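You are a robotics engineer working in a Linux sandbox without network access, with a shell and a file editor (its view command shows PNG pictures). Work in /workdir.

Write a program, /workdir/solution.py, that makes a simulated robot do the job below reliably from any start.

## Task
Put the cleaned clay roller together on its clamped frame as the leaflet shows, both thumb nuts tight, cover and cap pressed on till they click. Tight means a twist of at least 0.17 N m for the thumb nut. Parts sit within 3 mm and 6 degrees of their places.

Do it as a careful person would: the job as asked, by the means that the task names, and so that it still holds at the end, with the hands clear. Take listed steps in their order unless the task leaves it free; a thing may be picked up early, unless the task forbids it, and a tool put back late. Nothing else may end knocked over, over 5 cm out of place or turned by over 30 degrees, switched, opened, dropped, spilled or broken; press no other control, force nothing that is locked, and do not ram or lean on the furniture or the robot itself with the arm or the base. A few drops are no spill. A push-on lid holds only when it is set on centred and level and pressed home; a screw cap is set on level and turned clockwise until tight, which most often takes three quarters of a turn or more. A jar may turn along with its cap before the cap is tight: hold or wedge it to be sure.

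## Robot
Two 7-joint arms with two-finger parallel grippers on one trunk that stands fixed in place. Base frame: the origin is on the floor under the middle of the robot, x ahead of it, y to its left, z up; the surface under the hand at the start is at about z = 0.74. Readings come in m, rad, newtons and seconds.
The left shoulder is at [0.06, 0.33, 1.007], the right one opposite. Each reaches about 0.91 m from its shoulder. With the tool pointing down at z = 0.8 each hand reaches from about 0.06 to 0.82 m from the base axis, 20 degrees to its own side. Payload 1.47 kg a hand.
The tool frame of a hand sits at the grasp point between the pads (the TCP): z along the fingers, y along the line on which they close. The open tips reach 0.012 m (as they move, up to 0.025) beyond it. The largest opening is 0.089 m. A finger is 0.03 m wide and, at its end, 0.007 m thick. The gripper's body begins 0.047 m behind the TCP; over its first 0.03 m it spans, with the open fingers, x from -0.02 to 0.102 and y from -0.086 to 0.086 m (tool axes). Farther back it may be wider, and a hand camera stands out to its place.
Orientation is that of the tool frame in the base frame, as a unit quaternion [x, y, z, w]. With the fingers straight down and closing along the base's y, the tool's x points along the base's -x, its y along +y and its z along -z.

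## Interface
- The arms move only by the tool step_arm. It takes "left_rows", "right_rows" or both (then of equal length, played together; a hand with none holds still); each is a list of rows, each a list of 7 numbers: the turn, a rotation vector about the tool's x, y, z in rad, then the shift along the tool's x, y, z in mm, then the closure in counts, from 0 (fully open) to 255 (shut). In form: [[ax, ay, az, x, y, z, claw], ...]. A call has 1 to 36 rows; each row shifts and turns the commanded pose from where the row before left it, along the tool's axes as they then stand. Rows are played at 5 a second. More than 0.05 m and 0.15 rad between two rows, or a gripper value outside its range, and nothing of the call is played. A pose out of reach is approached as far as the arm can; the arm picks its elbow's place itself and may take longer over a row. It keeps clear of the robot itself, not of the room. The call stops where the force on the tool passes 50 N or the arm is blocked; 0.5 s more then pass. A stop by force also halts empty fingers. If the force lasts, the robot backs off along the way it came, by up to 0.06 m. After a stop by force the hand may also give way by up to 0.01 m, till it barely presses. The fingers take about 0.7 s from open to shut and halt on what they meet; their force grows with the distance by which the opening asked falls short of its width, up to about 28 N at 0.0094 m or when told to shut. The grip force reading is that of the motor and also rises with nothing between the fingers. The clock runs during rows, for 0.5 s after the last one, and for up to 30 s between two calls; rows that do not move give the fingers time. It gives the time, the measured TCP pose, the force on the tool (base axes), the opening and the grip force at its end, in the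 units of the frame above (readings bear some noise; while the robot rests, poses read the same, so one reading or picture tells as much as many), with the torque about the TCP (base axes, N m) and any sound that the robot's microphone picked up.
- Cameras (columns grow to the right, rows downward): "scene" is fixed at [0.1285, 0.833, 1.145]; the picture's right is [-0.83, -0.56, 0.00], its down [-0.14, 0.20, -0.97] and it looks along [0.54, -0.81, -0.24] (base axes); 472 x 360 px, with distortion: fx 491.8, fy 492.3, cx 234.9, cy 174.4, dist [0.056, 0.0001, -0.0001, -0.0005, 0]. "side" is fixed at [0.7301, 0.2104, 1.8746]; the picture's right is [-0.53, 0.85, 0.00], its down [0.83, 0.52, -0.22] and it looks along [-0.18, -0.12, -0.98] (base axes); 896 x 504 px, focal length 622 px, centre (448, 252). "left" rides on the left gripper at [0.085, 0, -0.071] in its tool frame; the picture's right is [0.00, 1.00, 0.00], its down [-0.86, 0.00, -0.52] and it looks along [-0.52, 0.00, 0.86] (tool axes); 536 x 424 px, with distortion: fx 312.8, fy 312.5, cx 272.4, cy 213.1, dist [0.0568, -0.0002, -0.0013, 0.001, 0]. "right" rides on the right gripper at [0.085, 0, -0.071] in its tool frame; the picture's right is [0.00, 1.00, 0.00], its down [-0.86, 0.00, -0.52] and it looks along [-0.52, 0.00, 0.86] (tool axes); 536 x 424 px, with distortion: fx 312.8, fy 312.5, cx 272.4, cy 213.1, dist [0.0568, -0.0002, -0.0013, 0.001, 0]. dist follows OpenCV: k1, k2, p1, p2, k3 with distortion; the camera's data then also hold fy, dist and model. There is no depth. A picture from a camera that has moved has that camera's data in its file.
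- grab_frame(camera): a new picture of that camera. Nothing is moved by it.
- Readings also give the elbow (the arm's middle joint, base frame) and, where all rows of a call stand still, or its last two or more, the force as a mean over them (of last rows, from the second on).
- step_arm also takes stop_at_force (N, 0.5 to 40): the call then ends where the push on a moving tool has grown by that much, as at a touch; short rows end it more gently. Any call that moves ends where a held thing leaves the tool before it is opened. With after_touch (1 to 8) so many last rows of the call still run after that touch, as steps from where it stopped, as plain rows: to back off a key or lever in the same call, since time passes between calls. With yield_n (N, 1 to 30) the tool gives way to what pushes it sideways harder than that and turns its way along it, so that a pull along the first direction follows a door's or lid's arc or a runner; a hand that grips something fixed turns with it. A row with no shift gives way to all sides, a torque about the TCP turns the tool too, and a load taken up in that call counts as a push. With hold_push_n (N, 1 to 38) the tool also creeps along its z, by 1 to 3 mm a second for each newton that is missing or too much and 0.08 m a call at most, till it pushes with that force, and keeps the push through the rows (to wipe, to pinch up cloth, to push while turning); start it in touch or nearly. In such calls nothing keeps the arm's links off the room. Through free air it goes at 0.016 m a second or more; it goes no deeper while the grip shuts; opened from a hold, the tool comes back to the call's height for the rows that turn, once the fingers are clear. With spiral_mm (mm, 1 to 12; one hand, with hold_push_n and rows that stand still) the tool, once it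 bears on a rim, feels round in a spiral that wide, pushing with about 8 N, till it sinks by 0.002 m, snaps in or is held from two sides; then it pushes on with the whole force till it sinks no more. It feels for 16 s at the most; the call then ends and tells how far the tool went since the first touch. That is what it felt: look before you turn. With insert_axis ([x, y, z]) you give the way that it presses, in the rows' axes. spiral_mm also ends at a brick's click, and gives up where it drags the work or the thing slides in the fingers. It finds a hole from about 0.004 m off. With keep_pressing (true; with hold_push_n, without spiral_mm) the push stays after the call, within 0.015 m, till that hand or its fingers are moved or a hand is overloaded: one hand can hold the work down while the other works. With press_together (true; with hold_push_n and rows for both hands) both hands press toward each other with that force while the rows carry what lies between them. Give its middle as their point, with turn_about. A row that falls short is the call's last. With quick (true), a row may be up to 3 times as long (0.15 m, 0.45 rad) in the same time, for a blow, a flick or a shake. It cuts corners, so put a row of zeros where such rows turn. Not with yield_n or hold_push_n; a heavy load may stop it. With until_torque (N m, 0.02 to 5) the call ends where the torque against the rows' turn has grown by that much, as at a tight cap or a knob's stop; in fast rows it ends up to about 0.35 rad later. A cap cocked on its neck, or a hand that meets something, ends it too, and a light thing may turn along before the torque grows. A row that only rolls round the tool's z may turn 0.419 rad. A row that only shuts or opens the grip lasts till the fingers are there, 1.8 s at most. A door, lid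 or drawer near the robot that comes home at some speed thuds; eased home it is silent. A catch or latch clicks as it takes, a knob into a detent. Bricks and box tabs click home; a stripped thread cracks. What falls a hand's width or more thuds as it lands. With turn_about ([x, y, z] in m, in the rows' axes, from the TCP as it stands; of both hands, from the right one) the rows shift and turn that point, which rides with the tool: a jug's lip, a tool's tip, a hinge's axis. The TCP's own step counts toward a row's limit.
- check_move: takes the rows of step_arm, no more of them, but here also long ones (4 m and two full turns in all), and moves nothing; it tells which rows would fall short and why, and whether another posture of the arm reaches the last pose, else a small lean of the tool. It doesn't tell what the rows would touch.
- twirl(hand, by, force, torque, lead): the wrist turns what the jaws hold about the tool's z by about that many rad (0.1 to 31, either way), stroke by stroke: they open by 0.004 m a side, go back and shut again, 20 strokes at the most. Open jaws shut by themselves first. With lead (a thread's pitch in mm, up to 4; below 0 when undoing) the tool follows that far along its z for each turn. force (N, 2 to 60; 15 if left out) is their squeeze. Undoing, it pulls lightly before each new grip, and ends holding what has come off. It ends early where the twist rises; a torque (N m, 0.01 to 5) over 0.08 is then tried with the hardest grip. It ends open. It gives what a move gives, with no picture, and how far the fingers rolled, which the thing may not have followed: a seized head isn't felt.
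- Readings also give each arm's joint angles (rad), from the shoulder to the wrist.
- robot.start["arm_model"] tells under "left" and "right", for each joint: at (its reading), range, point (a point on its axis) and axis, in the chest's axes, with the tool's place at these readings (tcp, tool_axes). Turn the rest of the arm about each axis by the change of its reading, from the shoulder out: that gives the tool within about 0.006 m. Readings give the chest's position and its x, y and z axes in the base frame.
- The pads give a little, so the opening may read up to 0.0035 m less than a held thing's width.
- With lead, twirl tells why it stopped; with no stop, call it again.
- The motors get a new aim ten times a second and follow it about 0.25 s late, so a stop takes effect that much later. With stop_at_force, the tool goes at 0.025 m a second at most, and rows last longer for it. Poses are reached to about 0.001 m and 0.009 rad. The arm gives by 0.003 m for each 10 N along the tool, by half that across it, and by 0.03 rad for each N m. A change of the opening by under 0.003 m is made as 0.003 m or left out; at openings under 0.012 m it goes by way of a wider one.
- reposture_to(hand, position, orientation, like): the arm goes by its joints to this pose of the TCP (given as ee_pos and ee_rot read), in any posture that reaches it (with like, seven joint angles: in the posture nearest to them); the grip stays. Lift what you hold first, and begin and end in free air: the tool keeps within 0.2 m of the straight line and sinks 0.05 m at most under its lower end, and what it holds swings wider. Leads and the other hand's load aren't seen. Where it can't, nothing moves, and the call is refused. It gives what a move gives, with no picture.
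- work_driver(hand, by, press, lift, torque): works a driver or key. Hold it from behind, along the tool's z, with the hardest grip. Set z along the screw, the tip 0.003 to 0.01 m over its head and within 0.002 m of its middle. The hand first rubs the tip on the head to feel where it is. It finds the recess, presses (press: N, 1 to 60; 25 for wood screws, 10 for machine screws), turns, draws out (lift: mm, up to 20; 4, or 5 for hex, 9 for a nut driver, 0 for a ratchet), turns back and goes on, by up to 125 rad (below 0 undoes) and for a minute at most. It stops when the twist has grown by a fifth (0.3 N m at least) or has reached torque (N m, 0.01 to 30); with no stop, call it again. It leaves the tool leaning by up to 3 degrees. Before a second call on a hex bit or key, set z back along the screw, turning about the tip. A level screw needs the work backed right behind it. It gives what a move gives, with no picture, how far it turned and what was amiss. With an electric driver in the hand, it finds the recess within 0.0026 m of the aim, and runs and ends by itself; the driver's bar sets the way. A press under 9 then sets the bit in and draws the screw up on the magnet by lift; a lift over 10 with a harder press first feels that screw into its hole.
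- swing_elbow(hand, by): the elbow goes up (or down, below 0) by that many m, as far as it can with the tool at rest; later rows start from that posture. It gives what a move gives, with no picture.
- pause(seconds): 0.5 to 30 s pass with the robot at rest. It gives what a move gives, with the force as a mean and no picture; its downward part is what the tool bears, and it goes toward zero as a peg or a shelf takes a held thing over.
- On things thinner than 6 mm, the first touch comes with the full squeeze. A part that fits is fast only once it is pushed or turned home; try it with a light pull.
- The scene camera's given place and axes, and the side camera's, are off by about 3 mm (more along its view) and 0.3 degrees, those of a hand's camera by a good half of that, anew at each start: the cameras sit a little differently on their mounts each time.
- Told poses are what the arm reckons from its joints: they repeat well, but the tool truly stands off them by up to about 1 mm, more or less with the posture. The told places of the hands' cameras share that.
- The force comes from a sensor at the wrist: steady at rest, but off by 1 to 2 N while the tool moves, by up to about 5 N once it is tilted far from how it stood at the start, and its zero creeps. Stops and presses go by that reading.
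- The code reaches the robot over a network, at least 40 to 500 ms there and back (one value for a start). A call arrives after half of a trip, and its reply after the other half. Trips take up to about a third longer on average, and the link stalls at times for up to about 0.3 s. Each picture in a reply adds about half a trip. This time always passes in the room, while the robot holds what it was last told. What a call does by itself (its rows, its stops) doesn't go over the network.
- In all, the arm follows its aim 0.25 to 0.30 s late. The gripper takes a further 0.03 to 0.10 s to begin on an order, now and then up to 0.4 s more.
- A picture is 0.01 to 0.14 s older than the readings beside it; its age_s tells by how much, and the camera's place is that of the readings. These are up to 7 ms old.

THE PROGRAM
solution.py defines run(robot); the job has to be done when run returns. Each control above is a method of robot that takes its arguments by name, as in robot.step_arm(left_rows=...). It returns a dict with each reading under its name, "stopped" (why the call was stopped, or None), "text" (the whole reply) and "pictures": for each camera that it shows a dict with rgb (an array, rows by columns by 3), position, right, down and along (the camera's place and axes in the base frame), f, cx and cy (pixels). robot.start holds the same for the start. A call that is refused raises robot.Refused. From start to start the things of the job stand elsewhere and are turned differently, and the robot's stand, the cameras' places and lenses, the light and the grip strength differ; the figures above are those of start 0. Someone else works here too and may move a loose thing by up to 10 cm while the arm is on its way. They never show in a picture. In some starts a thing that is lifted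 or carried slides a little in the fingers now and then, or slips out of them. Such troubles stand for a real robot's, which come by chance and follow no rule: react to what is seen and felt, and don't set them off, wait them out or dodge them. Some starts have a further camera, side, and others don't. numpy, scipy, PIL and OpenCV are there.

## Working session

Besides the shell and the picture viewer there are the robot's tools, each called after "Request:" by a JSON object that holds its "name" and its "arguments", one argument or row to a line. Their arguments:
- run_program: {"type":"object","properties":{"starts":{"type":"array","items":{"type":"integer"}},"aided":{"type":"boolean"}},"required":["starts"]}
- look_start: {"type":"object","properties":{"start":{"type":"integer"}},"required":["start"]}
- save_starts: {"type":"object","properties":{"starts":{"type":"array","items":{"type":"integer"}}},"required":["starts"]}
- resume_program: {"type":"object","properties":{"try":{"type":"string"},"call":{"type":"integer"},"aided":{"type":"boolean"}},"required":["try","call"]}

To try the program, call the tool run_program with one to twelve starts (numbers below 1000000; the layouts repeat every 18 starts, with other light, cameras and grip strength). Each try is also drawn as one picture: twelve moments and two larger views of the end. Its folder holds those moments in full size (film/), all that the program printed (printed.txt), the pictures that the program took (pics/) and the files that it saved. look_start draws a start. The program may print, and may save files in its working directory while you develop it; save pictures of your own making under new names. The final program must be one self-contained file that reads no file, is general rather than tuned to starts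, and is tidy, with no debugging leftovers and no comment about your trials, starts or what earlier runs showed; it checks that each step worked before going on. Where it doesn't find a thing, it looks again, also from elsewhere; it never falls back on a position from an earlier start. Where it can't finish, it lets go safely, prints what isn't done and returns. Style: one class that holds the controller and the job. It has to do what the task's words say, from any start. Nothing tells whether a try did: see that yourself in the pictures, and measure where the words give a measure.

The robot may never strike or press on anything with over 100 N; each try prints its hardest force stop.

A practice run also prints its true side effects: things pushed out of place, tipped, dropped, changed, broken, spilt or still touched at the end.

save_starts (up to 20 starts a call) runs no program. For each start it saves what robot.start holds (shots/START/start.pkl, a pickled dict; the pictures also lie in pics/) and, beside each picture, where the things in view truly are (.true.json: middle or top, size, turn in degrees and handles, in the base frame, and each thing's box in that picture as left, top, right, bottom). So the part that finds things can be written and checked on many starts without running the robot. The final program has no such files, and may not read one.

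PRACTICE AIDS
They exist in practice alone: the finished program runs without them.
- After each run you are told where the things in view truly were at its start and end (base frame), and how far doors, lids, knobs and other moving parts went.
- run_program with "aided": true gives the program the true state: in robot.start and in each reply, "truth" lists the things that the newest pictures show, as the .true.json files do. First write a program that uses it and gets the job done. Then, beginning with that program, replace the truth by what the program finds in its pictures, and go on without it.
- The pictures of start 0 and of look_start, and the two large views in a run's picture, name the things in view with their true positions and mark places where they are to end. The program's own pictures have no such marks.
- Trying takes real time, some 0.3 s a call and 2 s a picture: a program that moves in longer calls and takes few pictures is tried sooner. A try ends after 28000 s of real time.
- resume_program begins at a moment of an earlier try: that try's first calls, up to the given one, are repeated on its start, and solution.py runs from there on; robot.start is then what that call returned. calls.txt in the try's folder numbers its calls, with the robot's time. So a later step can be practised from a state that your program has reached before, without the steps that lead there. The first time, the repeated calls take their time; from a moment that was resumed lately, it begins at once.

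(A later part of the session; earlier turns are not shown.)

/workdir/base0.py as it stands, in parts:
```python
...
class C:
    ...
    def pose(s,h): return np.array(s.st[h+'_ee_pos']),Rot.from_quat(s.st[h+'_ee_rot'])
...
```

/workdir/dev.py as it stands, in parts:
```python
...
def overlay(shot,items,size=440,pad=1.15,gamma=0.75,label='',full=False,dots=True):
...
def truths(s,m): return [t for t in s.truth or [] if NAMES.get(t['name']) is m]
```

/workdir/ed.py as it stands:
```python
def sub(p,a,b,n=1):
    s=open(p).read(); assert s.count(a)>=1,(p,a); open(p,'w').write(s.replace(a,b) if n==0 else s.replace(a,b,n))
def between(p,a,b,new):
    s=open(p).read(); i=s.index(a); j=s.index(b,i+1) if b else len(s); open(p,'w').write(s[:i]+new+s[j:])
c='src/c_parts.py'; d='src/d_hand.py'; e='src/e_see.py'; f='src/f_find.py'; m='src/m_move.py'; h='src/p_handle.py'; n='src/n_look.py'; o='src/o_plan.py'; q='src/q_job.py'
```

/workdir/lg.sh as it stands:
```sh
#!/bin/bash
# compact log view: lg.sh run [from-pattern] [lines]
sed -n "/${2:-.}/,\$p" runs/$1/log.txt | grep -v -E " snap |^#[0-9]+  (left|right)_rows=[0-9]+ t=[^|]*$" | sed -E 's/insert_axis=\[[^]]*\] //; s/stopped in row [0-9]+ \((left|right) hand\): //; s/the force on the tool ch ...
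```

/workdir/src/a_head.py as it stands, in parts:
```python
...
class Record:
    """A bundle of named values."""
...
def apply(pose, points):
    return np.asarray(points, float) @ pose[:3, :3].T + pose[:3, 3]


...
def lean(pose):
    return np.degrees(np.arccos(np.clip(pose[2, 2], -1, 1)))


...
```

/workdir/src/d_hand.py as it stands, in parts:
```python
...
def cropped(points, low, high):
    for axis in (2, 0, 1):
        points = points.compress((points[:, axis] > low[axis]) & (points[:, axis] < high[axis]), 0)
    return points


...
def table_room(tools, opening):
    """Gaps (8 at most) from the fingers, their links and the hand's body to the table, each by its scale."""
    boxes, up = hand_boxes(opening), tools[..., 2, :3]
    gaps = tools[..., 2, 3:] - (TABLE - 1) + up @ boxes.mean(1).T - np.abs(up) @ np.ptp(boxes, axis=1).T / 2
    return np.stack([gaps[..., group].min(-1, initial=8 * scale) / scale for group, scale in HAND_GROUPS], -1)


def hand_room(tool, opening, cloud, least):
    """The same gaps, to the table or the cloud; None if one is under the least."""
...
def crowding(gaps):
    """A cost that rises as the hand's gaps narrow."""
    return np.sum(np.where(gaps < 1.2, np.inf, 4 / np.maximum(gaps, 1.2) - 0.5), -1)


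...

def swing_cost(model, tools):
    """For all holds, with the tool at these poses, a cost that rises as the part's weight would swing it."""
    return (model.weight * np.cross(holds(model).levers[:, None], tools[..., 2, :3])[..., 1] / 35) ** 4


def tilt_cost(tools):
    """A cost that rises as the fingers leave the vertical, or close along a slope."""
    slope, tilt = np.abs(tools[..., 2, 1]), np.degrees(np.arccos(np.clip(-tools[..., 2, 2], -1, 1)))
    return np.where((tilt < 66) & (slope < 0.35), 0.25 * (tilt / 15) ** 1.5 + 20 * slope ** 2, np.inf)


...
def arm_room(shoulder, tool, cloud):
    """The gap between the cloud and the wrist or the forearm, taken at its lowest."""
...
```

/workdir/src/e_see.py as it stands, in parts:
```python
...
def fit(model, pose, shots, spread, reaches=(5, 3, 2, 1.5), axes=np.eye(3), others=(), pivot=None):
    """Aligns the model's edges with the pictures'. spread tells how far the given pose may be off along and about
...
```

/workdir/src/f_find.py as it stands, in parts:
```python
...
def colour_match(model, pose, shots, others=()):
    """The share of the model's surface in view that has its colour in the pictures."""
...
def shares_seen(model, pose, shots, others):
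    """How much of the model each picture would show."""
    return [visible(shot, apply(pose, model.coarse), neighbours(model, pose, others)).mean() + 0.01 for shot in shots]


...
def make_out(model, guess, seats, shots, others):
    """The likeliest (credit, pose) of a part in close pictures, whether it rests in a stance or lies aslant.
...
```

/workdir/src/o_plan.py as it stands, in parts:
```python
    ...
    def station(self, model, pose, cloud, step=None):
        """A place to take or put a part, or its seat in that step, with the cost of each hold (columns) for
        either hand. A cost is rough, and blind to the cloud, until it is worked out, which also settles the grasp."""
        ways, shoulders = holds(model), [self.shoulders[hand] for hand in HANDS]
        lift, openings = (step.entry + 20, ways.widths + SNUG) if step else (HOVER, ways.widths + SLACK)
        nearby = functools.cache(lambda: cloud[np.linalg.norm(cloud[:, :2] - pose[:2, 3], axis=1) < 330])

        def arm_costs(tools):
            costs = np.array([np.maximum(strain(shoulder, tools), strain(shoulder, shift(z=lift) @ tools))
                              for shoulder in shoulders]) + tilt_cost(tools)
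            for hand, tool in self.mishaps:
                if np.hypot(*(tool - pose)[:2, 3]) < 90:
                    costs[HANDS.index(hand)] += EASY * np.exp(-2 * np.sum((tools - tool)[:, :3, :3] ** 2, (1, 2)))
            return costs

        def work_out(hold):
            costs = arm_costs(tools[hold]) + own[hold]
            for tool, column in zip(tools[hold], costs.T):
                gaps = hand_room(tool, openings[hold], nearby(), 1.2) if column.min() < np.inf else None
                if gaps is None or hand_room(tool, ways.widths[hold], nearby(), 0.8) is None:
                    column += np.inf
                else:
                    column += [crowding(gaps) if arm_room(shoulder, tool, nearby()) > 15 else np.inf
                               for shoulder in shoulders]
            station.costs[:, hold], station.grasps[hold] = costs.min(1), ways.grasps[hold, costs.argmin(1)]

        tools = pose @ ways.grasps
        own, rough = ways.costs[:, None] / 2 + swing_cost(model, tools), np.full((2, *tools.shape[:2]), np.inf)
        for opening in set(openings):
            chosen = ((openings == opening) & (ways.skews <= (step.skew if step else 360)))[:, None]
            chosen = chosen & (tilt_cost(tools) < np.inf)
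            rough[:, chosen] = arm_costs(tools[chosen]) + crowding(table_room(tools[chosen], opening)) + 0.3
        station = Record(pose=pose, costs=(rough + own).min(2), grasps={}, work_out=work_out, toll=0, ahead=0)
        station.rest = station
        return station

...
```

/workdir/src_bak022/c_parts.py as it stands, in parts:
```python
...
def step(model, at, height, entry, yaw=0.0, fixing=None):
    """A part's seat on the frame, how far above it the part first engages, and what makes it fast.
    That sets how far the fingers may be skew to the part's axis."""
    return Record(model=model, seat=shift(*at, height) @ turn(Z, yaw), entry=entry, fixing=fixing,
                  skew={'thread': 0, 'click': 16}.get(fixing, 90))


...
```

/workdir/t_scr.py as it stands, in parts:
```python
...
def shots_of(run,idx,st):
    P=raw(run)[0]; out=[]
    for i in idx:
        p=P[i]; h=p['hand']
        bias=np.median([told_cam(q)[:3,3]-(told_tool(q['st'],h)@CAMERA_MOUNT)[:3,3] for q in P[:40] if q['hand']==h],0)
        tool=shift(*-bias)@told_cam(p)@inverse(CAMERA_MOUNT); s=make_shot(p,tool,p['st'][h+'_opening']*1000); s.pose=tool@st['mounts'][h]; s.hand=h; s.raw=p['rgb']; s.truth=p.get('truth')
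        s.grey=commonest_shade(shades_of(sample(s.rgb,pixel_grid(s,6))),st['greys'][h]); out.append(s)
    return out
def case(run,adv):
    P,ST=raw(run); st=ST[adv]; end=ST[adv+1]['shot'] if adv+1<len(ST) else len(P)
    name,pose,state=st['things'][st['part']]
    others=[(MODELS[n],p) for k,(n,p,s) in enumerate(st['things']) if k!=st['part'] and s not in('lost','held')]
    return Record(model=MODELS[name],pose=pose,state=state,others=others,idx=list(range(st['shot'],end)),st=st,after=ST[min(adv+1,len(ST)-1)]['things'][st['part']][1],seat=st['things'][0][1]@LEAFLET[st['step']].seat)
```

Request:
{"name": "run_program", "arguments": {
  "starts": [320,321,322,323,324,325,326,327],
  "aided": true
}}

```text
start 320: the simulator could not run this start; take another

start 321: the simulator could not run this start; take another

start 322: the program ran to its end; ended at 1932 s after 629 calls; force stops 0; side effects: none; picture: runs/024_start322/film.png
truly, at the start (base frame, m): roller bush middle [0.536, -0.192, 0.76], turned -109.0 degrees; long roller middle [0.626, 0.044, 0.83], turned -94.0 degrees; roller gear middle [0.4, -0.312, 0.748], turned -28.0 degrees; roller bush middle [0.717, 0.033, 0.748], turned 129.0 degrees; short roller middle [0.631, 0.111, 0.818], turned -94.0 degrees; roller gear middle [0.385, -0.388, 0.748], turned -134.0 degrees; spacer tube middle [0.636, 0.178, 0.815], turned -94.0 degrees; spacer tube middle [0.536, 0.185, 0.815], turned -94.0 degrees; roller side plate middle [0.738, -0.503, 0.754], turned 104.0 degrees; roller hand crank middle [0.413, -0.151, 0.761], turned 111.0 degrees; thumb nut middle [0.465, -0.317, 0.748], turned 100.0 degrees; thumb nut middle [0.738, -0.066, 0.748], turned -33.0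 degrees; gear cover middle [0.727, -0.167, 0.75], turned -34.0 degrees; shaft cap middle [0.5, -0.587, 0.748], turned -84.0 degrees
truly, at the end (base frame, m): roller bush middle [0.608, -0.207, 0.769], turned -50.0 degrees; long roller middle [0.583, -0.207, 0.847], turned 180.0 degrees; roller gear middle [0.583, -0.207, 0.899], turned 0.0 degrees; roller bush middle [0.583, -0.207, 0.77], turned -154.0 degrees; short roller middle [0.608, -0.207, 0.835], turned 9.0 degrees; roller gear middle [0.608, -0.207, 0.899], turned -168.0 degrees; spacer tube middle [0.608, -0.152, 0.824], turned 165.0 degrees; spacer tube middle [0.582, -0.099, 0.824], turned -150.0 degrees; roller side plate middle [0.596, -0.156, 0.885], turned -90.0 degrees; roller hand crank middle [0.583, -0.234, 0.933], turned -90.0 degrees; thumb nut middle [0.582, -0.098, 0.899], turned -85.0 degrees; thumb nut middle [0.608, -0.152, 0.899], turned -105.0 degrees; gear cover middle [0.596, -0.207, 0.901], turned -90.0 degrees; shaft cap middle [0.583, -0.207, 0.93], turned -176.0 degrees; wrapped clay bar middle [0.485, -0.86, 0.749], turned -82.0 degrees; candle packet middle [0.595, -0.86, 0.749], turned -100.0 degrees
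The side plate needs another try: it is not where it was seen.
The thumb nut needs another try: it has slipped out.
The crank needs another try: it has slipped out.
The cap needs another try: it has slipped out.
The clay roller is put together.

start 323: the program ran to its end; ended at 2430 s after 859 calls; force stops 0; side effects: mill nut on the floor; picture: runs/024_start323/film.png
truly, at the start (base frame, m): roller bush middle [0.461, 0.338, 0.748], turned -149.0 degrees; long roller middle [0.683, 0.341, 0.83], turned -94.0 degrees; roller gear middle [0.745, -0.049, 0.748], turned -33.0 degrees; roller bush middle [0.775, 0.297, 0.748], turned -123.0 degrees; short roller middle [0.687, 0.408, 0.818], turned -94.0 degrees; roller gear middle [0.516, -0.219, 0.748], turned -82.0 degrees; spacer tube middle [0.692, 0.475, 0.815], turned -94.0 degrees; spacer tube middle [0.592, 0.482, 0.815], turned -94.0 degrees; roller side plate middle [0.681, -0.344, 0.746], turned -166.0 degrees; roller hand crank middle [0.547, -0.092, 0.761], turned -11.0 degrees; thumb nut middle [0.557, 0.162, 0.748], turned 56.0 degrees; thumb nut middle [0.457, 0.256, 0.748], turned -99.0 degrees; gear cover middle [0.806, 0.005, 0.75], turned -1.0 degrees; shaft cap middle [0.442, 0.124, 0.748], turned -56.0 degrees
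truly, at the end (base frame, m): roller bush middle [0.633, 0.043, 0.769], turned -90.0 degrees; long roller middle [0.632, 0.043, 0.847], turned 90.0 degrees; roller gear middle [0.745, -0.049, 0.748], turned -33.0 degrees; roller bush middle [0.658, 0.043, 0.769], turned -123.0 degrees; short roller middle [0.658, 0.044, 0.835], turned -166.0 degrees; roller gear middle [0.516, -0.219, 0.748], turned -82.0 degrees; spacer tube middle [0.658, 0.098, 0.824], turned 90.0 degrees; spacer tube middle [0.632, 0.152, 0.824], turned 150.0 degrees; roller side plate middle [0.645, 0.094, 0.885], turned -90.0 degrees; roller hand crank middle [0.547, -0.092, 0.761], turned -11.0 degrees; thumb nut middle [0.457, 0.256, 0.748], turned -99.0 degrees; gear cover middle [0.489, 0.007, 0.75], turned 0.0 degrees; shaft cap middle [0.442, 0.124, 0.748], turned -56.0 degrees; roller leaflet middle [0.947, 0.073, 0.873], turned -90.0 degrees; cheek rest middle [0.71, -0.185, 0.746], turned -90.0 degrees; clay beaker middle [1.015, -0.35, 0.785], turned -90.0 degrees
truly, parts that move: pink mailer left inner wall turns from 90 (shut) to 0 (open) degrees: 0 at the start, 0 to 0 on the way, 0 at the end; pink mailer left front ear turns from 90 (shut) to 0 (open) degrees: -0 at the start, -0 to -0 on the way, -0 at the end
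The bush needs another try: it has slipped out.
The thumb nut needs another try: it has slipped out.
The thumb nut needs another try: a closer look does not show it.
The thumb nut needs another try: a closer look does not show it.
The thumb nut needs another try: a closer look does not show it.
The thumb nut needs another try: a closer look does not show it.
The thumb nut needs another try: a closer look does not show it.
The thumb nut needs another try: a closer look does not show it.
The thumb nut needs another try: a closer look does not show it.
The thumb nut needs another try: a closer look does not show it.
The thumb nut needs another try: a closer look does not show it.
ABORT time

start 324: the simulator could not run this start; take another

start 325: the simulator could not run this start; take another

start 326: the simulator could not run this start; take another

start 327: the program ran to its end; ended at 2430 s after 791 calls; force stops 0; side effects: none; picture: runs/024_start327/film.png
truly, at the start (base frame, m): roller bush middle [0.762, -0.043, 0.748], turned 133.0 degrees; long roller middle [0.632, 0.233, 0.83], turned -60.0 degrees; roller gear middle [0.543, -0.133, 0.748], turned 90.0 degrees; roller bush middle [0.496, -0.042, 0.748], turned -179.0 degrees; short roller middle [0.599, 0.291, 0.818], turned -60.0 degrees; roller gear middle [0.718, -0.177, 0.748], turned 148.0 degrees; spacer tube middle [0.565, 0.349, 0.815], turned -60.0 degrees; spacer tube middle [0.479, 0.3, 0.815], turned -60.0 degrees; roller side plate middle [0.524, -0.364, 0.746], turned 23.0 degrees; roller hand crank middle [0.457, -0.257, 0.761], turned -165.0 degrees; thumb nut middle [0.764, 0.022, 0.748], turned 130.0 degrees; thumb nut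 middle [0.518, -0.206, 0.748], turned 89.0 degrees; gear cover middle [0.604, -0.264, 0.75], turned -101.0 degrees; shaft cap middle [0.518, 0.045, 0.748], turned -79.0 degrees; roller parts board middle [0.556, 0.264, 0.76], turned -60.0 degrees
truly, at the end (base frame, m): roller bush middle [0.658, -0.057, 0.769], turned 147.0 degrees; long roller middle [0.633, -0.057, 0.847], turned -7.0 degrees; roller gear middle [0.633, -0.057, 0.899], turned -7.0 degrees; roller bush middle [0.633, -0.058, 0.77], turned 59.0 degrees; short roller middle [0.658, -0.056, 0.835], turned -157.0 degrees; roller gear middle [0.658, -0.056, 0.899], turned -155.0 degrees; spacer tube middle [0.632, 0.052, 0.824], turned 44.0 degrees; spacer tube middle [0.658, -0.002, 0.824], turned 0.0 degrees; roller side plate middle [0.645, -0.006, 0.885], turned -90.0 degrees; roller hand crank middle [0.642, -0.159, 0.75], turned 26.0 degrees; thumb nut middle [0.658, -0.002, 0.899], turned -74.0 degrees; thumb nut middle [0.632, 0.052, 0.899], turned -138.0 degrees; gear cover middle [0.645, -0.057, 0.901], turned -90.0 degrees; shaft cap middle [0.518, 0.045, 0.748], turned -79.0 degrees; cheek rest middle [0.71, -0.285, 0.746], turned -90.0 degrees; roller leaflet middle [0.935, -0.047, 0.873], turned -82.0 degrees
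truly, parts that move: pink mailer left inner wall turns from 90 (shut) to 0 (open) degrees: 0 at the start, 0 to 0 on the way, 0 at the end
The thumb nut needs another try: it has slipped out.
The gear needs another try: it has slipped out.
The gear needs another try: a closer look does not show it.
The cover needs another try: it has slipped out.
The crank needs another try: it has slipped out.
The crank needs another try: a closer look does not show it.
The crank needs another try: a closer look does not show it.
The crank needs another try: a closer look does not show it.
ABORT time
```

```bash
cd /workdir; ls -d runs/024_*; for r in runs/024_*; do echo "== $r"; ls -la --time-style=+%H:%M $r | awk 'NR>3{printf "%s(%s) ",$7,$6}'; echo; [ -f $r/log.txt ] && grep "=====" $r/log.txt | awk '{printf "%s@%s ",$2,$NF}' && echo && tail -2 $r/log.txt | cut -c1-160; done; dmesg 2>/dev/null | tail -5; cat /sys/fs/cgroup/memory.events 2>/dev/null; free -m
```

```text
runs/024_start320
runs/024_start321
runs/024_start322
runs/024_start323
runs/024_start324
runs/024_start325
runs/024_start326
runs/024_start327
== runs/024_start320
.link(08:32) log.txt(08:32) pics(08:32) printed.txt(08:19) solution.py(08:19) 
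0@08:26 1@08:27 2@08:28 3@08:28 4@08:29 5@08:30 6@08:31 
#214  right_rows=32 t=436.0 [645.2  95.7 979.3] F [0.4, 0.2, -4.0] T [0.09, 0.03, 0.05] w 54.0 q [-2, 54, 58, 63, -22, 62, -49]
#215 snap 43 right side plate
== runs/024_start321
.link(09:05) log.txt(09:05) pics(08:58) printed.txt(08:56) solution.py(08:19) 
0@08:26 0@08:27 1@08:28 2@08:29 3@08:30 4@08:31 5@08:53 6@08:54 7@08:55 7@08:56 7@08:57 7@08:58 7@08:59 
===== 7 thumb nut certain t 833.1 adv 12 08:59
  plan left 25.1 stop [434.5   89.89 757.27] lean [112, 21] w 24.5 tilt [45, 23] yaw [30, 90] tip [ 6.9 -4.   4.4] 106s
== runs/024_start322
calls.txt(00:00) film(09:28) film.png(00:00) log.txt(09:27) pics(09:27) printed.txt(09:27) shots.pkl(09:27) solution.py(08:19) states.pkl(09:27) 
0@08:28 1@08:30 2@08:31 3@08:53 4@08:54 5@08:55 6@08:56 6@08:56 6@08:57 7@08:58 7@08:58 8@09:09 8@09:10 8@09:11 9@09:14 10@09:16 11@09:18 12@09:20 12@09:21 12@09:22 13@09:23 13@09:24 13@09:25 
#628  right_rows=18 t=1929.0 [ 430.  -620.5 1059.2] F [-0.8, -0.3, 0.6] T [0.07, -0.14, 0.0] w 28.1 q [57, -27, -78, 103, -27, 84, 21]
#629 reposture_to  t=1932.1 [ 429.5 -619.9 1060.2] F [-0.8, -0.4, 0.7] T [0.07, -0.12, 0.01] w 28.1 q [-29, -2, -9, 103, 0, 78, 0]
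== runs/024_start323
calls.txt(00:00) film(09:37) film.png(00:00) log.txt(09:35) pics(09:35) printed.txt(09:35) shots.pkl(09:35) solution.py(08:19) states.pkl(09:35) 
11@08:26 0@08:27 1@08:28 1@08:28 1@08:29 1@08:29 1@08:30 1@08:31 1@08:31 2@08:54 3@08:55 4@08:55 5@08:56 6@08:57 7@08:58 7@08:59 7@09:06 7@09:07 7@09:09 7@09:12 7@09:16 7@09:21 7@09:27 7@09:30 7@09:35 
===== 7 thumb nut lost t 2430.1 adv 24 09:35
ABORT time
== runs/024_start324
.link(08:58) log.txt(08:59) pics(08:58) printed.txt(08:58) solution.py(08:19) 
0@08:26 0@08:27 0@08:28 1@08:29 1@08:29 1@08:30 2@08:31 3@08:53 4@08:54 5@08:55 6@08:56 7@08:57 7@08:58 
      weigh 0.51 [696.21 135.86 748.25] yaw 107 lean 1
      weigh 0.51 [696.24 135.79 748.21] yaw -0 lean 1
== runs/024_start325
.link(08:53) log.txt(08:31) pics(08:31) printed.txt(08:19) solution.py(08:19) 
0@08:26 1@08:27 2@08:28 3@08:29 4@08:30 5@08:31 
#171  left_rows=4 t=455.6 [428.2 462.7 898.7] F [-0.3, 0.0, 0.1] T [-0.01, -0.05, 0.01] w 26.0
#172  left_rows=4 t=457.4 [428.3 462.5 899.7] F [-0.4, 0.3, 0.2] T [-0.05, -0.08, 0.0] w 26.0
== runs/024_start326
.link(08:31) log.txt(08:31) pics(08:31) printed.txt(08:31) solution.py(08:19) 
0@08:26 0@08:27 0@08:28 0@08:28 0@08:29 1@08:30 1@08:31 
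      weigh 0.19 [464.56 330.03 748.53] yaw 152 lean 80
      weigh 0.42 [464.5  330.38 748.39] yaw 1 lean 177
== runs/024_start327
calls.txt(00:00) film(09:37) film.png(00:00) log.txt(09:36) pics(09:36) printed.txt(09:36) shots.pkl(09:36) solution.py(08:19) states.pkl(09:36) 
0@08:26 1@08:27 2@08:28 3@08:28 4@08:29 5@08:30 6@08:31 7@08:53 7@08:54 8@08:57 8@08:58 8@08:58 9@09:09 10@09:10 10@09:11 10@09:12 10@09:13 11@09:15 11@09:15 11@09:17 11@09:18 11@09:18 12@09:20 12@09:21 12@09:24 12@09:25 12@09:31 12@09:36 
===== 12 crank certain t 2429.8 adv 27 09:36
ABORT time
               total        used        free      shared  buff/cache   available
Mem:            3984         369        3560          13         290        3614
Swap:              0           0           0
```

```bash
cd /workdir && cat > /tmp/e4.py <<'E'
from ed import *
between(d,'def swing_cost','def tilt_cost','''def swing_cost(model, levers, tools):
    """With the tool at these poses, a cost that rises as the part's weight would swing it by these levers."""
    return (model.weight * np.cross(levers, tools[..., 2, :3])[..., 1] / 35) ** 4


''')
sub(o,'''        nearby = functools.cache(lambda: cloud[np.linalg.norm(cloud[:, :2] - pose[:2, 3], axis=1) < 330])
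''','')
between(o,'        def work_out(hold):','        station.rest = station','''        def rough_costs():
            tools = pose @ ways.grasps
            costs = np.full((2, *tools.shape[:2]), np.inf)
            for opening in set(openings):
                chosen = ((openings == opening) & (ways.skews <= (step.skew if step else 360)))[:, None]
                chosen = chosen & (tilt_cost(tools) < np.inf)
                costs[:, chosen] = arm_costs(tools[chosen]) + crowding(table_room(tools[chosen], opening)) + 0.3
            return (costs + swing_cost(model, ways.levers[:, None], tools)).min(2) + ways.costs / 2

        def work_out(hold):
            tools, near = pose @ ways.grasps[hold], cropped(cloud, pose[:3, 3] - 330, pose[:3, 3] + 330)
            costs = arm_costs(tools) + swing_cost(model, ways.levers[hold], tools) + ways.costs[hold] / 2
            for tool, column in zip(tools, costs.T):
                gaps = hand_room(tool, openings[hold], near, 1.2) if column.min() < np.inf else None
                if gaps is None or hand_room(tool, ways.widths[hold], near, 0.8) is None:
                    column += np.inf
                else:
                    column += [crowding(gaps) if arm_room(shoulder, tool, near) > 15 else np.inf
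                               for shoulder in shoulders]
            station.costs[:, hold], station.grasps[hold] = costs.min(1), ways.grasps[hold, costs.argmin(1)]

        station = Record(pose=pose, costs=rough_costs(), grasps={}, work_out=work_out, toll=0, ahead=0)
''')
E
export OMP_NUM_THREADS=1 PYTHONPATH=.:$PYTHONPATH; python3 /tmp/e4.py; timeout 500 python3 t_mem2.py; cat > /tmp/d2.py <<'E'
from t_scr import *
import resource
c=case('024_start327',int(sys.argv[1])); S=shots_of('024_start327',c.idx[-3:],c.st); _cache={}
print(resource.getrusage(0).ru_maxrss//1024); import tracemalloc; tracemalloc.start()
r=make_out(c.model,c.pose,[c.seat],S,c.others); print(c.model.name,r[0],tracemalloc.get_traced_memory()[1]>>20,'MB peak')
E
python3 /tmp/d2.py 10; ./lg.sh 024_start327 "===== 12" 400 | grep -E "=====|found|scrutiny|!!|INJECT|plan" | cut -c1-200
```

```text
start 119
job 120
bush (180, 0) (731, 24) cost 22.7 [453.  22. 753.] rss 132 peak 132 0s 3s
long roller (90, 0) (7428, 4) cost 4.8 [632. -56. 763.] rss 140 peak 140 1s 0s
spacer tube (90, 0) (665, 24) cost 6.0 [658.  -1. 770.] rss 140 peak 140 0s 0s
thumb nut (180, 0) (782, 24) cost 27.4 [458.  24. 757.] rss 153 peak 152 0s 2s
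thumb nut (90, 0) (782, 24) cost 12.84 [458.  19. 743.] rss 153 peak 153 0s 1s
gear (180, 0) (4176, 4) cost 14.34 [ 476. -118.  755.] rss 166 peak 193 0s 1s
cover (180, 0) (2956, 1) cost 18.28 [458.  27. 771.] rss 262 peak 326 2s 1s
crank (90, 0) (13055, 1) cost 11.34 [432.  21. 742.] rss 258 peak 345 9s 2s
cap (180, 0) (798, 24) cost 23.56 [486.  64. 752.] rss 197 peak 345 0s 1s
251
thumb nut 0.5087987050285719 92 MB peak
===== 12 crank seen t 1657.0 adv 22 09:20
 plan right 2.9 final w 19.0 tilt [0, 0] yaw [16, 90] tip [0. 0. 2.] 0s
 INJECT drop at [ 569.23 -137.31 915.73]
 !! inspect_load it has slipped out
 !! carry it has slipped out
 !! install it has slipped out
===== 12 crank lost t 1698.8 adv 23 09:21
 found crank [ 606.59 -143.77 750.29] ERR [-2.83 4.73 1.17] yaw -5.4 lean 95.9 true tilt 102 foot -7 121s
 !! scrutinise a closer look does not show it
===== 12 crank lost t 1823.7 adv 24 09:24
 found crank [ 608.5 -151.9 749.46] ERR [-0.15 -0.16 2.07] yaw 0.5 lean 87.6 true tilt 102 foot -7 22s
 !! scrutinise a closer look does not show it
===== 12 crank lost t 1875.5 adv 25 09:25
 found crank [ 608.74 -151.39 749.47] ERR [ 0.24 0.55 -0.32] yaw 0.8 lean 89.5 true tilt 102 foot -7 297s
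 !! scrutinise a closer look does not show it
===== 12 crank lost t 2158.3 adv 26 09:31
 found crank [ 601.8 -141.98 769.09] ERR [-8.21 5.78 14.38] yaw -6.3 lean 92.2 true tilt 102 foot -7 273s
 scrutiny crank certain [ 642.34 -158.2 750.2 ] ERR [0.34 0.8 0.2 ] yaw 0.2 lean 102.2 true tilt 102 foot -7 45s
===== 12 crank certain t 2429.8 adv 27 09:36
```

```bash
cd /workdir && cat > /tmp/d2.py <<'E'
from t_scr import *
run=sys.argv[1]; ims=[]
for adv in map(int,sys.argv[2:]):
    c=case(run,adv); S=shots_of(run,c.idx[-3:],c.st); t0=time.time()
    sc,p=make_out(c.model,c.after,[c.seat],S,c.others); t=truths(S[-1],c.model)
    print(adv,c.model.name,f'{sc:.2f}',apply(p,c.model.centre).round(),round(lean(p)),[(x['centre'],x['tilt']) for x in t],[(round(fit(c.model,p,[s],[.4]*6,(2,1.5),others=c.others)[1],2),round(colour_match(c.model,p,[s],c.others),2),round(shares_seen(c.model,p,[s],c.others)[0],2)) for s in S],f'{time.time()-t0:.0f}s')
    ims+=[overlay(s,[(c.model,p)],size=250,pad=1.5,label=str(adv),dots=d) for s in S for d in (0,1)]
cv2.imwrite('/tmp/mon.png',np.vstack([np.hstack(ims[k:k+6]) for k in range(0,len(ims),6)])[...,::-1])
E
export OMP_NUM_THREADS=1 PYTHONPATH=.:$PYTHONPATH; python3 /tmp/d2.py 024_start327 23 24 25 26 | sed 's/np.float64//g'
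```

```text
23 crank 0.31 [ 643. -159.  750.] 97 [([0.642, -0.159, 0.75], 102)] [((0.55), (0.65), (1.01)), ((0.26), (0.61), (1.01)), ((0.34), (0.62), (1.01))] 13s
24 crank 0.34 [ 642. -158.  750.] 97 [([0.642, -0.159, 0.75], 102)] [((0.57), (0.63), (1.0)), ((0.25), (0.58), (1.01)), ((0.48), (0.61), (1.0))] 13s
25 crank 0.34 [ 642. -158.  751.] 99 [([0.642, -0.159, 0.75], 102)] [((0.39), (0.71), (1.01)), ((0.51), (0.65), (1.01)), ((0.49), (0.62), (1.01))] 13s
26 crank 0.33 [ 642. -157.  750.] 102 [([0.642, -0.159, 0.75], 102)] [((0.4), (0.68), (1.01)), ((0.28), (0.61), (1.01)), ((0.55), (0.63), (1.01))] 13s
```

View /tmp/mon.png

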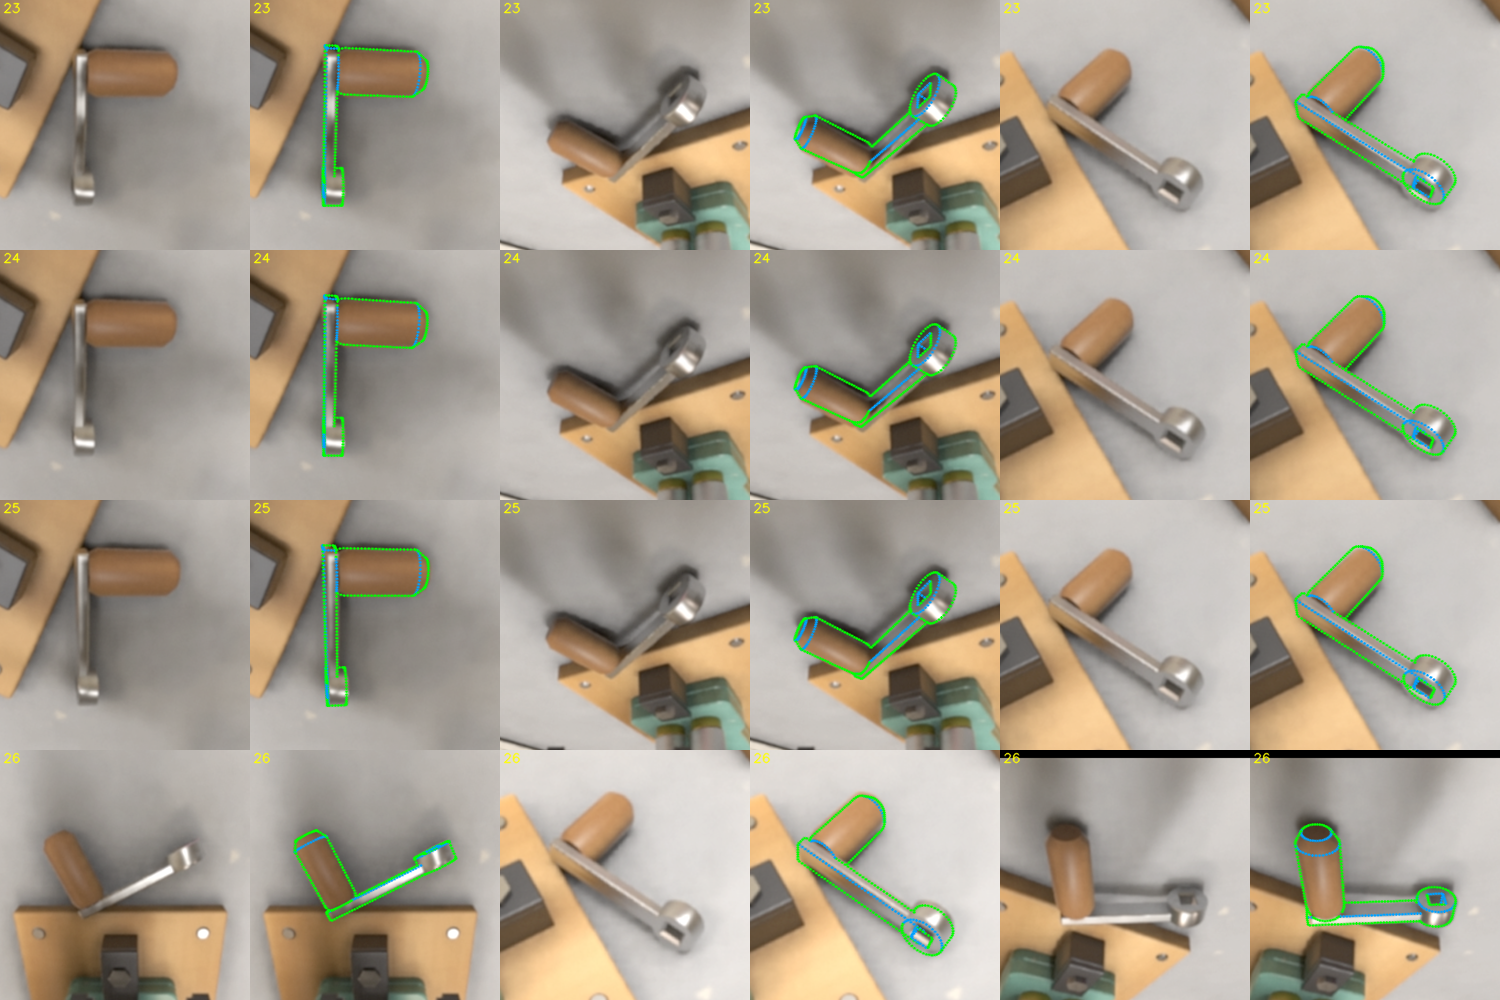

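```bash
cd /workdir; ls; wc -l src/*; grep -n "CLEAR\|def doubts\|def scrutinise\|def convinces" src/*.py
```

```text
base0.py
build.py
calib1.py
calib2.pkl
calib2.py
calib3.py
colstat.py
colstat2.py
dev.py
dev_aided.py
dev_base.py
dev_cfg.py
dev_log.py
dev_survey.py
dimfit.py
ed.py
final_023.txt
fitleaf.py
fitparts.py
fitparts2.py
frames.json
frames.py
geo.py
lg.sh
ly.pkl
mk_ly.py
mk_mo.py
mkcases.py
mo0.pkl
mo1.pkl
mont.py
pics
plantest.py
runs
shades.pkl
shots
shots.py
show.py
sm.sh
solution.py
src
src_bak016
src_bak018
src_bak019
src_bak020
src_bak021
src_bak022
src_bak023
src_bak024
start0
surveys.py
t_cal.py
t_cal2.py
t_cal3.py
t_dist.py
t_end.py
t_fit.py
t_flip.py
t_flip2.py
t_fp.py
t_fr.py
t_hand.py
t_lint.py
t_loc.py
t_ly.py
t_ly2.py
t_mem.py
t_mem2.py
t_mo.py
t_pics.py
t_rank.py
t_rc.py
t_re.py
t_rec.py
t_scr.py
t_sl2.py
t_slide.py
t_slips.py
t_sp.py
t_stock.py
t_surv.py
t_sw.py
t_sweep.py
t_syn.py
t_tab.py
t_v1.py
truth_all.py
v_adv.py
   107 src/a_head.py
   109 src/b_solid.py
    97 src/c_parts.py
   212 src/d_hand.py
   217 src/e_see.py
   422 src/f_find.py
   202 src/m_move.py
   198 src/n_look.py
   138 src/o_plan.py
   243 src/p_handle.py
    75 src/q_job.py
  2020 total
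src/f_find.py:20:DOUBTFUL, LIKELY, CLEAR, SURE = 0.22, 0.3, 0.34, 0.45  # credits of a sighting
src/n_look.py:60:    def convinces(thing, score):
src/n_look.py:65:    def doubts(thing, pose):
src/n_look.py:121:    def scrutinise(self, part):
src/n_look.py:127:        if score < CLEAR - 0.02 * part.hunts:
```

```bash
cd /workdir; cat src/n_look.py
```

```text
    # ------------------------------------------------------------ looking

    def snap(self, hand):
        picture = self.robot.grab_frame(camera=hand)['pictures'][hand]
        tool = shift(*-self.camera_offsets[hand]) @ told_camera(picture) @ inverse(CAMERA_MOUNT)
        return self.develop(hand, make_shot(picture, tool, self.opening(hand)))

    def develop(self, hand, shot):
        """Gives a picture its camera's true pose, and the shade that the table has in it."""
        shot.hand, shot.pose = hand, shot.tool @ self.mounts[hand]
        shot.grey = commonest_shade(shades_of(sample(shot.rgb, pixel_grid(shot, 6))), self.greys[hand])
        return shot

    def overview(self, x, y):
        """A picture from high above this spot, or as near to it as an arm gets."""
        hand = HANDS[int(y < 0)]
        shoulder, camera = self.shoulders[hand], downward(90 if hand == 'left' else -90) @ turn(Z, 90)
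        tool = shift(max(x, 400), y, TABLE + 370) @ camera @ inverse(CAMERA_MOUNT)
        while slack_of(shoulder, tool) < 15:
            tool = shift(*10 * unit((shoulder - tool[:3, 3]) * (1, 1, 0))) @ tool
        self.travel(hand, tool)
        return self.snap(hand)

    def tune_camera(self, hand, shots):
        self.mounts[hand] = calibrate(shots)
        middle = map_points(TABLE)[57:200:2, 200:400:2].reshape(-1, 3)
        shades = np.concatenate([shades_of(sample(shot.rgb, project(shot, middle[in_view(shot, middle)])))
                                 for shot in shots])
        self.greys[hand] = commonest_shade(shades, np.median(shades, 0))
        for shot in shots:
            self.develop(hand, shot)

    def others(self, *without):
        """Model and pose of all else whose place is known."""
        return [(thing.model, thing.pose) for thing in self.things
                if thing not in without and thing.state not in ('held', 'lost')]

    def vacant(self, slots, thing):
        """The poses of those slots of the parts board that no other thing stands in."""
        poses = [self.board.pose @ slot for slot in slots if self.board.state != 'lost']
        return [pose for pose in poses if all(np.hypot(*(pose - other)[:2, 3]) > 8 for _, other in self.others(thing))]

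    def recognise(self, thing, shots):
        """Looks for a thing in these pictures: in its slots, upright, and then in any stance.
        Gives the best (credit, pose), which is taken for the thing if it convinces."""
        model, others = thing.model, self.others(thing)
        slots = self.vacant([turn(Z, yaw) @ shift(*slot) for slot in SLOTS.get(model, ()) for yaw in (0, 180)], thing)
        best = 0.0, None
        for stances in (None, model.stances[:1], model.stances[1:]):
            found = ([examine(model, slot, shots, others, 0) for slot in slots + thing.seats] if stances is None
                     else locate(model, shots, others, stances, self.table))
            best = best_of([best, *((score - 0.13 * self.doubts(thing, pose), pose) for score, pose in found)])
            if self.convinces(thing, best[0]):
                thing.pose, thing.state = best[1], 'seen'
                break
        return best

    @staticmethod
    def convinces(thing, score):
        """Whether a sighting is good enough to stop looking; each false one has raised the bar."""
        return score > min(LIKELY + 0.04 * len(thing.decoys), SURE)

    @staticmethod
    def doubts(thing, pose):
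        """How often a closer look has failed to find the thing at this pose."""
        return sum(np.linalg.norm(apply(pose, thing.model.centre) - decoy) < 12 for decoy in thing.decoys)

    @staticmethod
    def give_up_on(part, reason):
        """Notes that what was taken for the part may be something else, and gives the setback to raise."""
        part.state = 'lost'
        part.decoys.append(apply(part.pose, part.model.centre))
        return Setback(reason)

    def follow_board(self, shots):
        """Sees whether the parts board has been moved, along with all that stands on it."""
        board, before = self.board, self.board.pose
        riders = {thing: thing.state for thing in self.things
                  if thing.model in SLOTS and thing.state not in ('held', 'lost') and before is not None
                  and inside(BOARD.solids, apply(inverse(before), thing.pose[:3, 3] - 2 * Z))}
        for thing in riders:
            thing.state = 'lost'
        if self.recognise(board, shots)[0] > LIKELY and before is not None:
            board.pose = min(board.pose, board.pose @ turn(Z, 180), key=lambda pose: angle_between(pose, before))
        for thing, state in riders.items():
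            thing.pose, thing.state = board.pose @ inverse(before) @ thing.pose, state

    def viewpoints(self, hand, thing):
        """The poses of the tool from which a thing can be seen closely, each with its line of sight and its merit."""
        model, cloud = thing.model, self.obstacles(detail='coarse')
        others = neighbours(model, thing.pose, self.others(thing))
        points = apply(thing.pose, thinned(model.coarse, model.radius / 2))
        for yaw, pitch, farther in itertools.product(range(0, 360, 30), (0, 20, 35, -50), (1, 1.5)):
            sight = apply(downward(yaw, pitch), SIGHT)
            eye = apply(thing.pose, model.centre) - farther * (115 + 1.5 * model.radius) * sight
            tool = shift(*eye) @ downward(yaw, pitch) @ shift(*-CAMERA_MOUNT[:3, 3])
            cost = strain(self.shoulders[hand], tool)
            if cost < np.inf and self.passable(hand, tool, cloud):
                hidden = np.mean(np.any([hidden_by(*other, eye, points) for other in others], 0))
                merit = 1.3 - hidden - 0.1 * cost - 0.4 * farther + 0.1 * sight[2] ** 2
                yield Record(hand=hand, tool=tool, sight=sight, merit=merit)

    def look_around(self, thing):
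        """Close pictures of a thing from three sides, by the hand that gets the better views."""
        views = max((list(self.viewpoints(hand, thing)) for hand in HANDS),
                    key=lambda views: sum(max(view.merit, 0.01) ** 2 for view in views))
        shots = []
        for _ in range(min(len(views), 6)):
            view = max(views, key=lambda view: view.merit)
            views.remove(view)
            for other in views:
                other.merit -= np.exp(-np.sum((other.sight - view.sight) ** 2) / 0.3)
            with contextlib.suppress(Setback):
                self.travel(view.hand, view.tool)
                shots.append(self.snap(view.hand))
            if len(shots) == 3:
                break
        return shots or [self.overview(*thing.pose[:2, 3])]

    def scrutinise(self, part):
        """Makes certain how a part lies, by a close look from several sides."""
        model = part.model
        if model in SLOTS and self.board.state != 'lost' and distance(part.pose, self.board.pose) < 150:
            self.follow_board([self.overview(*part.pose[:2, 3])])
        score, pose = make_out(model, part.pose, part.seats, self.look_around(part), self.others(part))
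        if score < CLEAR - 0.02 * part.hunts:
            raise self.give_up_on(part, 'a closer look does not show it')
        part.pose, part.state = pose, 'certain' if apart(model, pose, part.pose) < 30 + model.radius else 'doubtful'

    def vantages(self, thing):
        """Sets of pictures: of where a thing was last, then of all the table, and into the frame's corners."""
        spots = LOOKOUTS
        if thing.pose is not None:
            last = thing.pose[:2, 3]
            spots = [last, last + (0, 70), *sorted(spots, key=lambda spot: np.linalg.norm(spot - last))]
        shots = []
        for count, spot in enumerate(spots):
            with contextlib.suppress(Setback):
                shots = [*shots[-1:], self.overview(*spot)]
                yield shots
                if count == 3 and thing.seats:
                    yield self.look_around(self.frame)

    def search(self, thing):
        """Looks for a thing anew. If no picture shows it clearly, a part is taken to be where it is likeliest."""
        best = 0.0, None
        for shots in self.vantages(thing):
            if thing.model in SLOTS:
                self.follow_board(shots)
            best = best_of([best, self.recognise(thing, shots)])
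            if self.convinces(thing, best[0]):
                break
        if best[0] <= LIKELY:
            thing.hunts += 1
            if best[0] < DOUBTFUL / 2 or not thing.model.bands:
                thing.decoys.clear()
                raise Setback(f'the {thing.model.name} is nowhere to be seen')
        thing.pose, thing.state = best[1], 'doubtful' if thing.model.bands else 'seen'

    def survey(self):
        """Looks the table over, and finds the frame, the parts and what stands in the way."""
        for hand in HANDS:
            self.start_afresh(hand)
        shots = [self.overview(*spot) for spot in SURVEY]
        for hand in HANDS:
            self.tune_camera(hand, [shot for shot in shots if shot.hand == hand])
        self.take_stock(shots)
        for thing in 2 * self.things:
            if thing.state == 'lost':
                with contextlib.suppress(Setback):
                    self.search(thing)
                    if thing.state == 'doubtful':
                        self.scrutinise(thing)
        self.sockets = [inverse(self.board.pose) @ shift(*pose[:3, 3]) for model, pose in self.others()
                        if model in ROLLERS and lean(pose) < 10 and self.board.state != 'lost']

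    def take_stock(self, shots):
        table, paper, wood = material_maps(shots, TABLE + 2, ('table', 'paper', 'wood'))
        self.table = table_top(table)
        if self.recognise(self.frame, shots)[0] <= LIKELY:
            self.search(self.frame)
        self.frame.state = 'fixed'
        for hand in HANDS:
            self.frames[hand] = fit(FRAME, self.frame.pose, [shot for shot in shots if shot.hand == hand],
                                    (2, 2, 1, 0.1, 0.1, 0.5))[0]
        scene = make_shot(self.robot.start['pictures']['scene'], shift(z=-1000), OPEN)
        scene.pose = told_camera(self.robot.start['pictures']['scene'])
        self.things.append(Record(model=SHEET, pose=leaflet_pose(paper - table, self.frame.pose, [*shots, scene]),
                                  state='fixed'))
        for thing in sorted(self.things, key=lambda thing: -thing.model.radius):
            if thing.state == 'lost':
                self.recognise(thing, shots)
        known = cv2.dilate(np.uint8(height_map(self.others()) > 2), np.ones((7, 7)))
        self.bare = self.table & (cv2.medianBlur(np.uint8(table > 0.55) | known, 5) > 0)
        inland = cv2.morphologyEx(np.uint8(self.bare), cv2.MORPH_CLOSE, np.ones((41, 41)))
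        wooden = map_points(TABLE)[cv2.medianBlur(np.uint8(wood > 0.6), 3) * inland > known]
        self.clutter = np.concatenate([wooden + z * Z for z in (4, 8, 12)])
```

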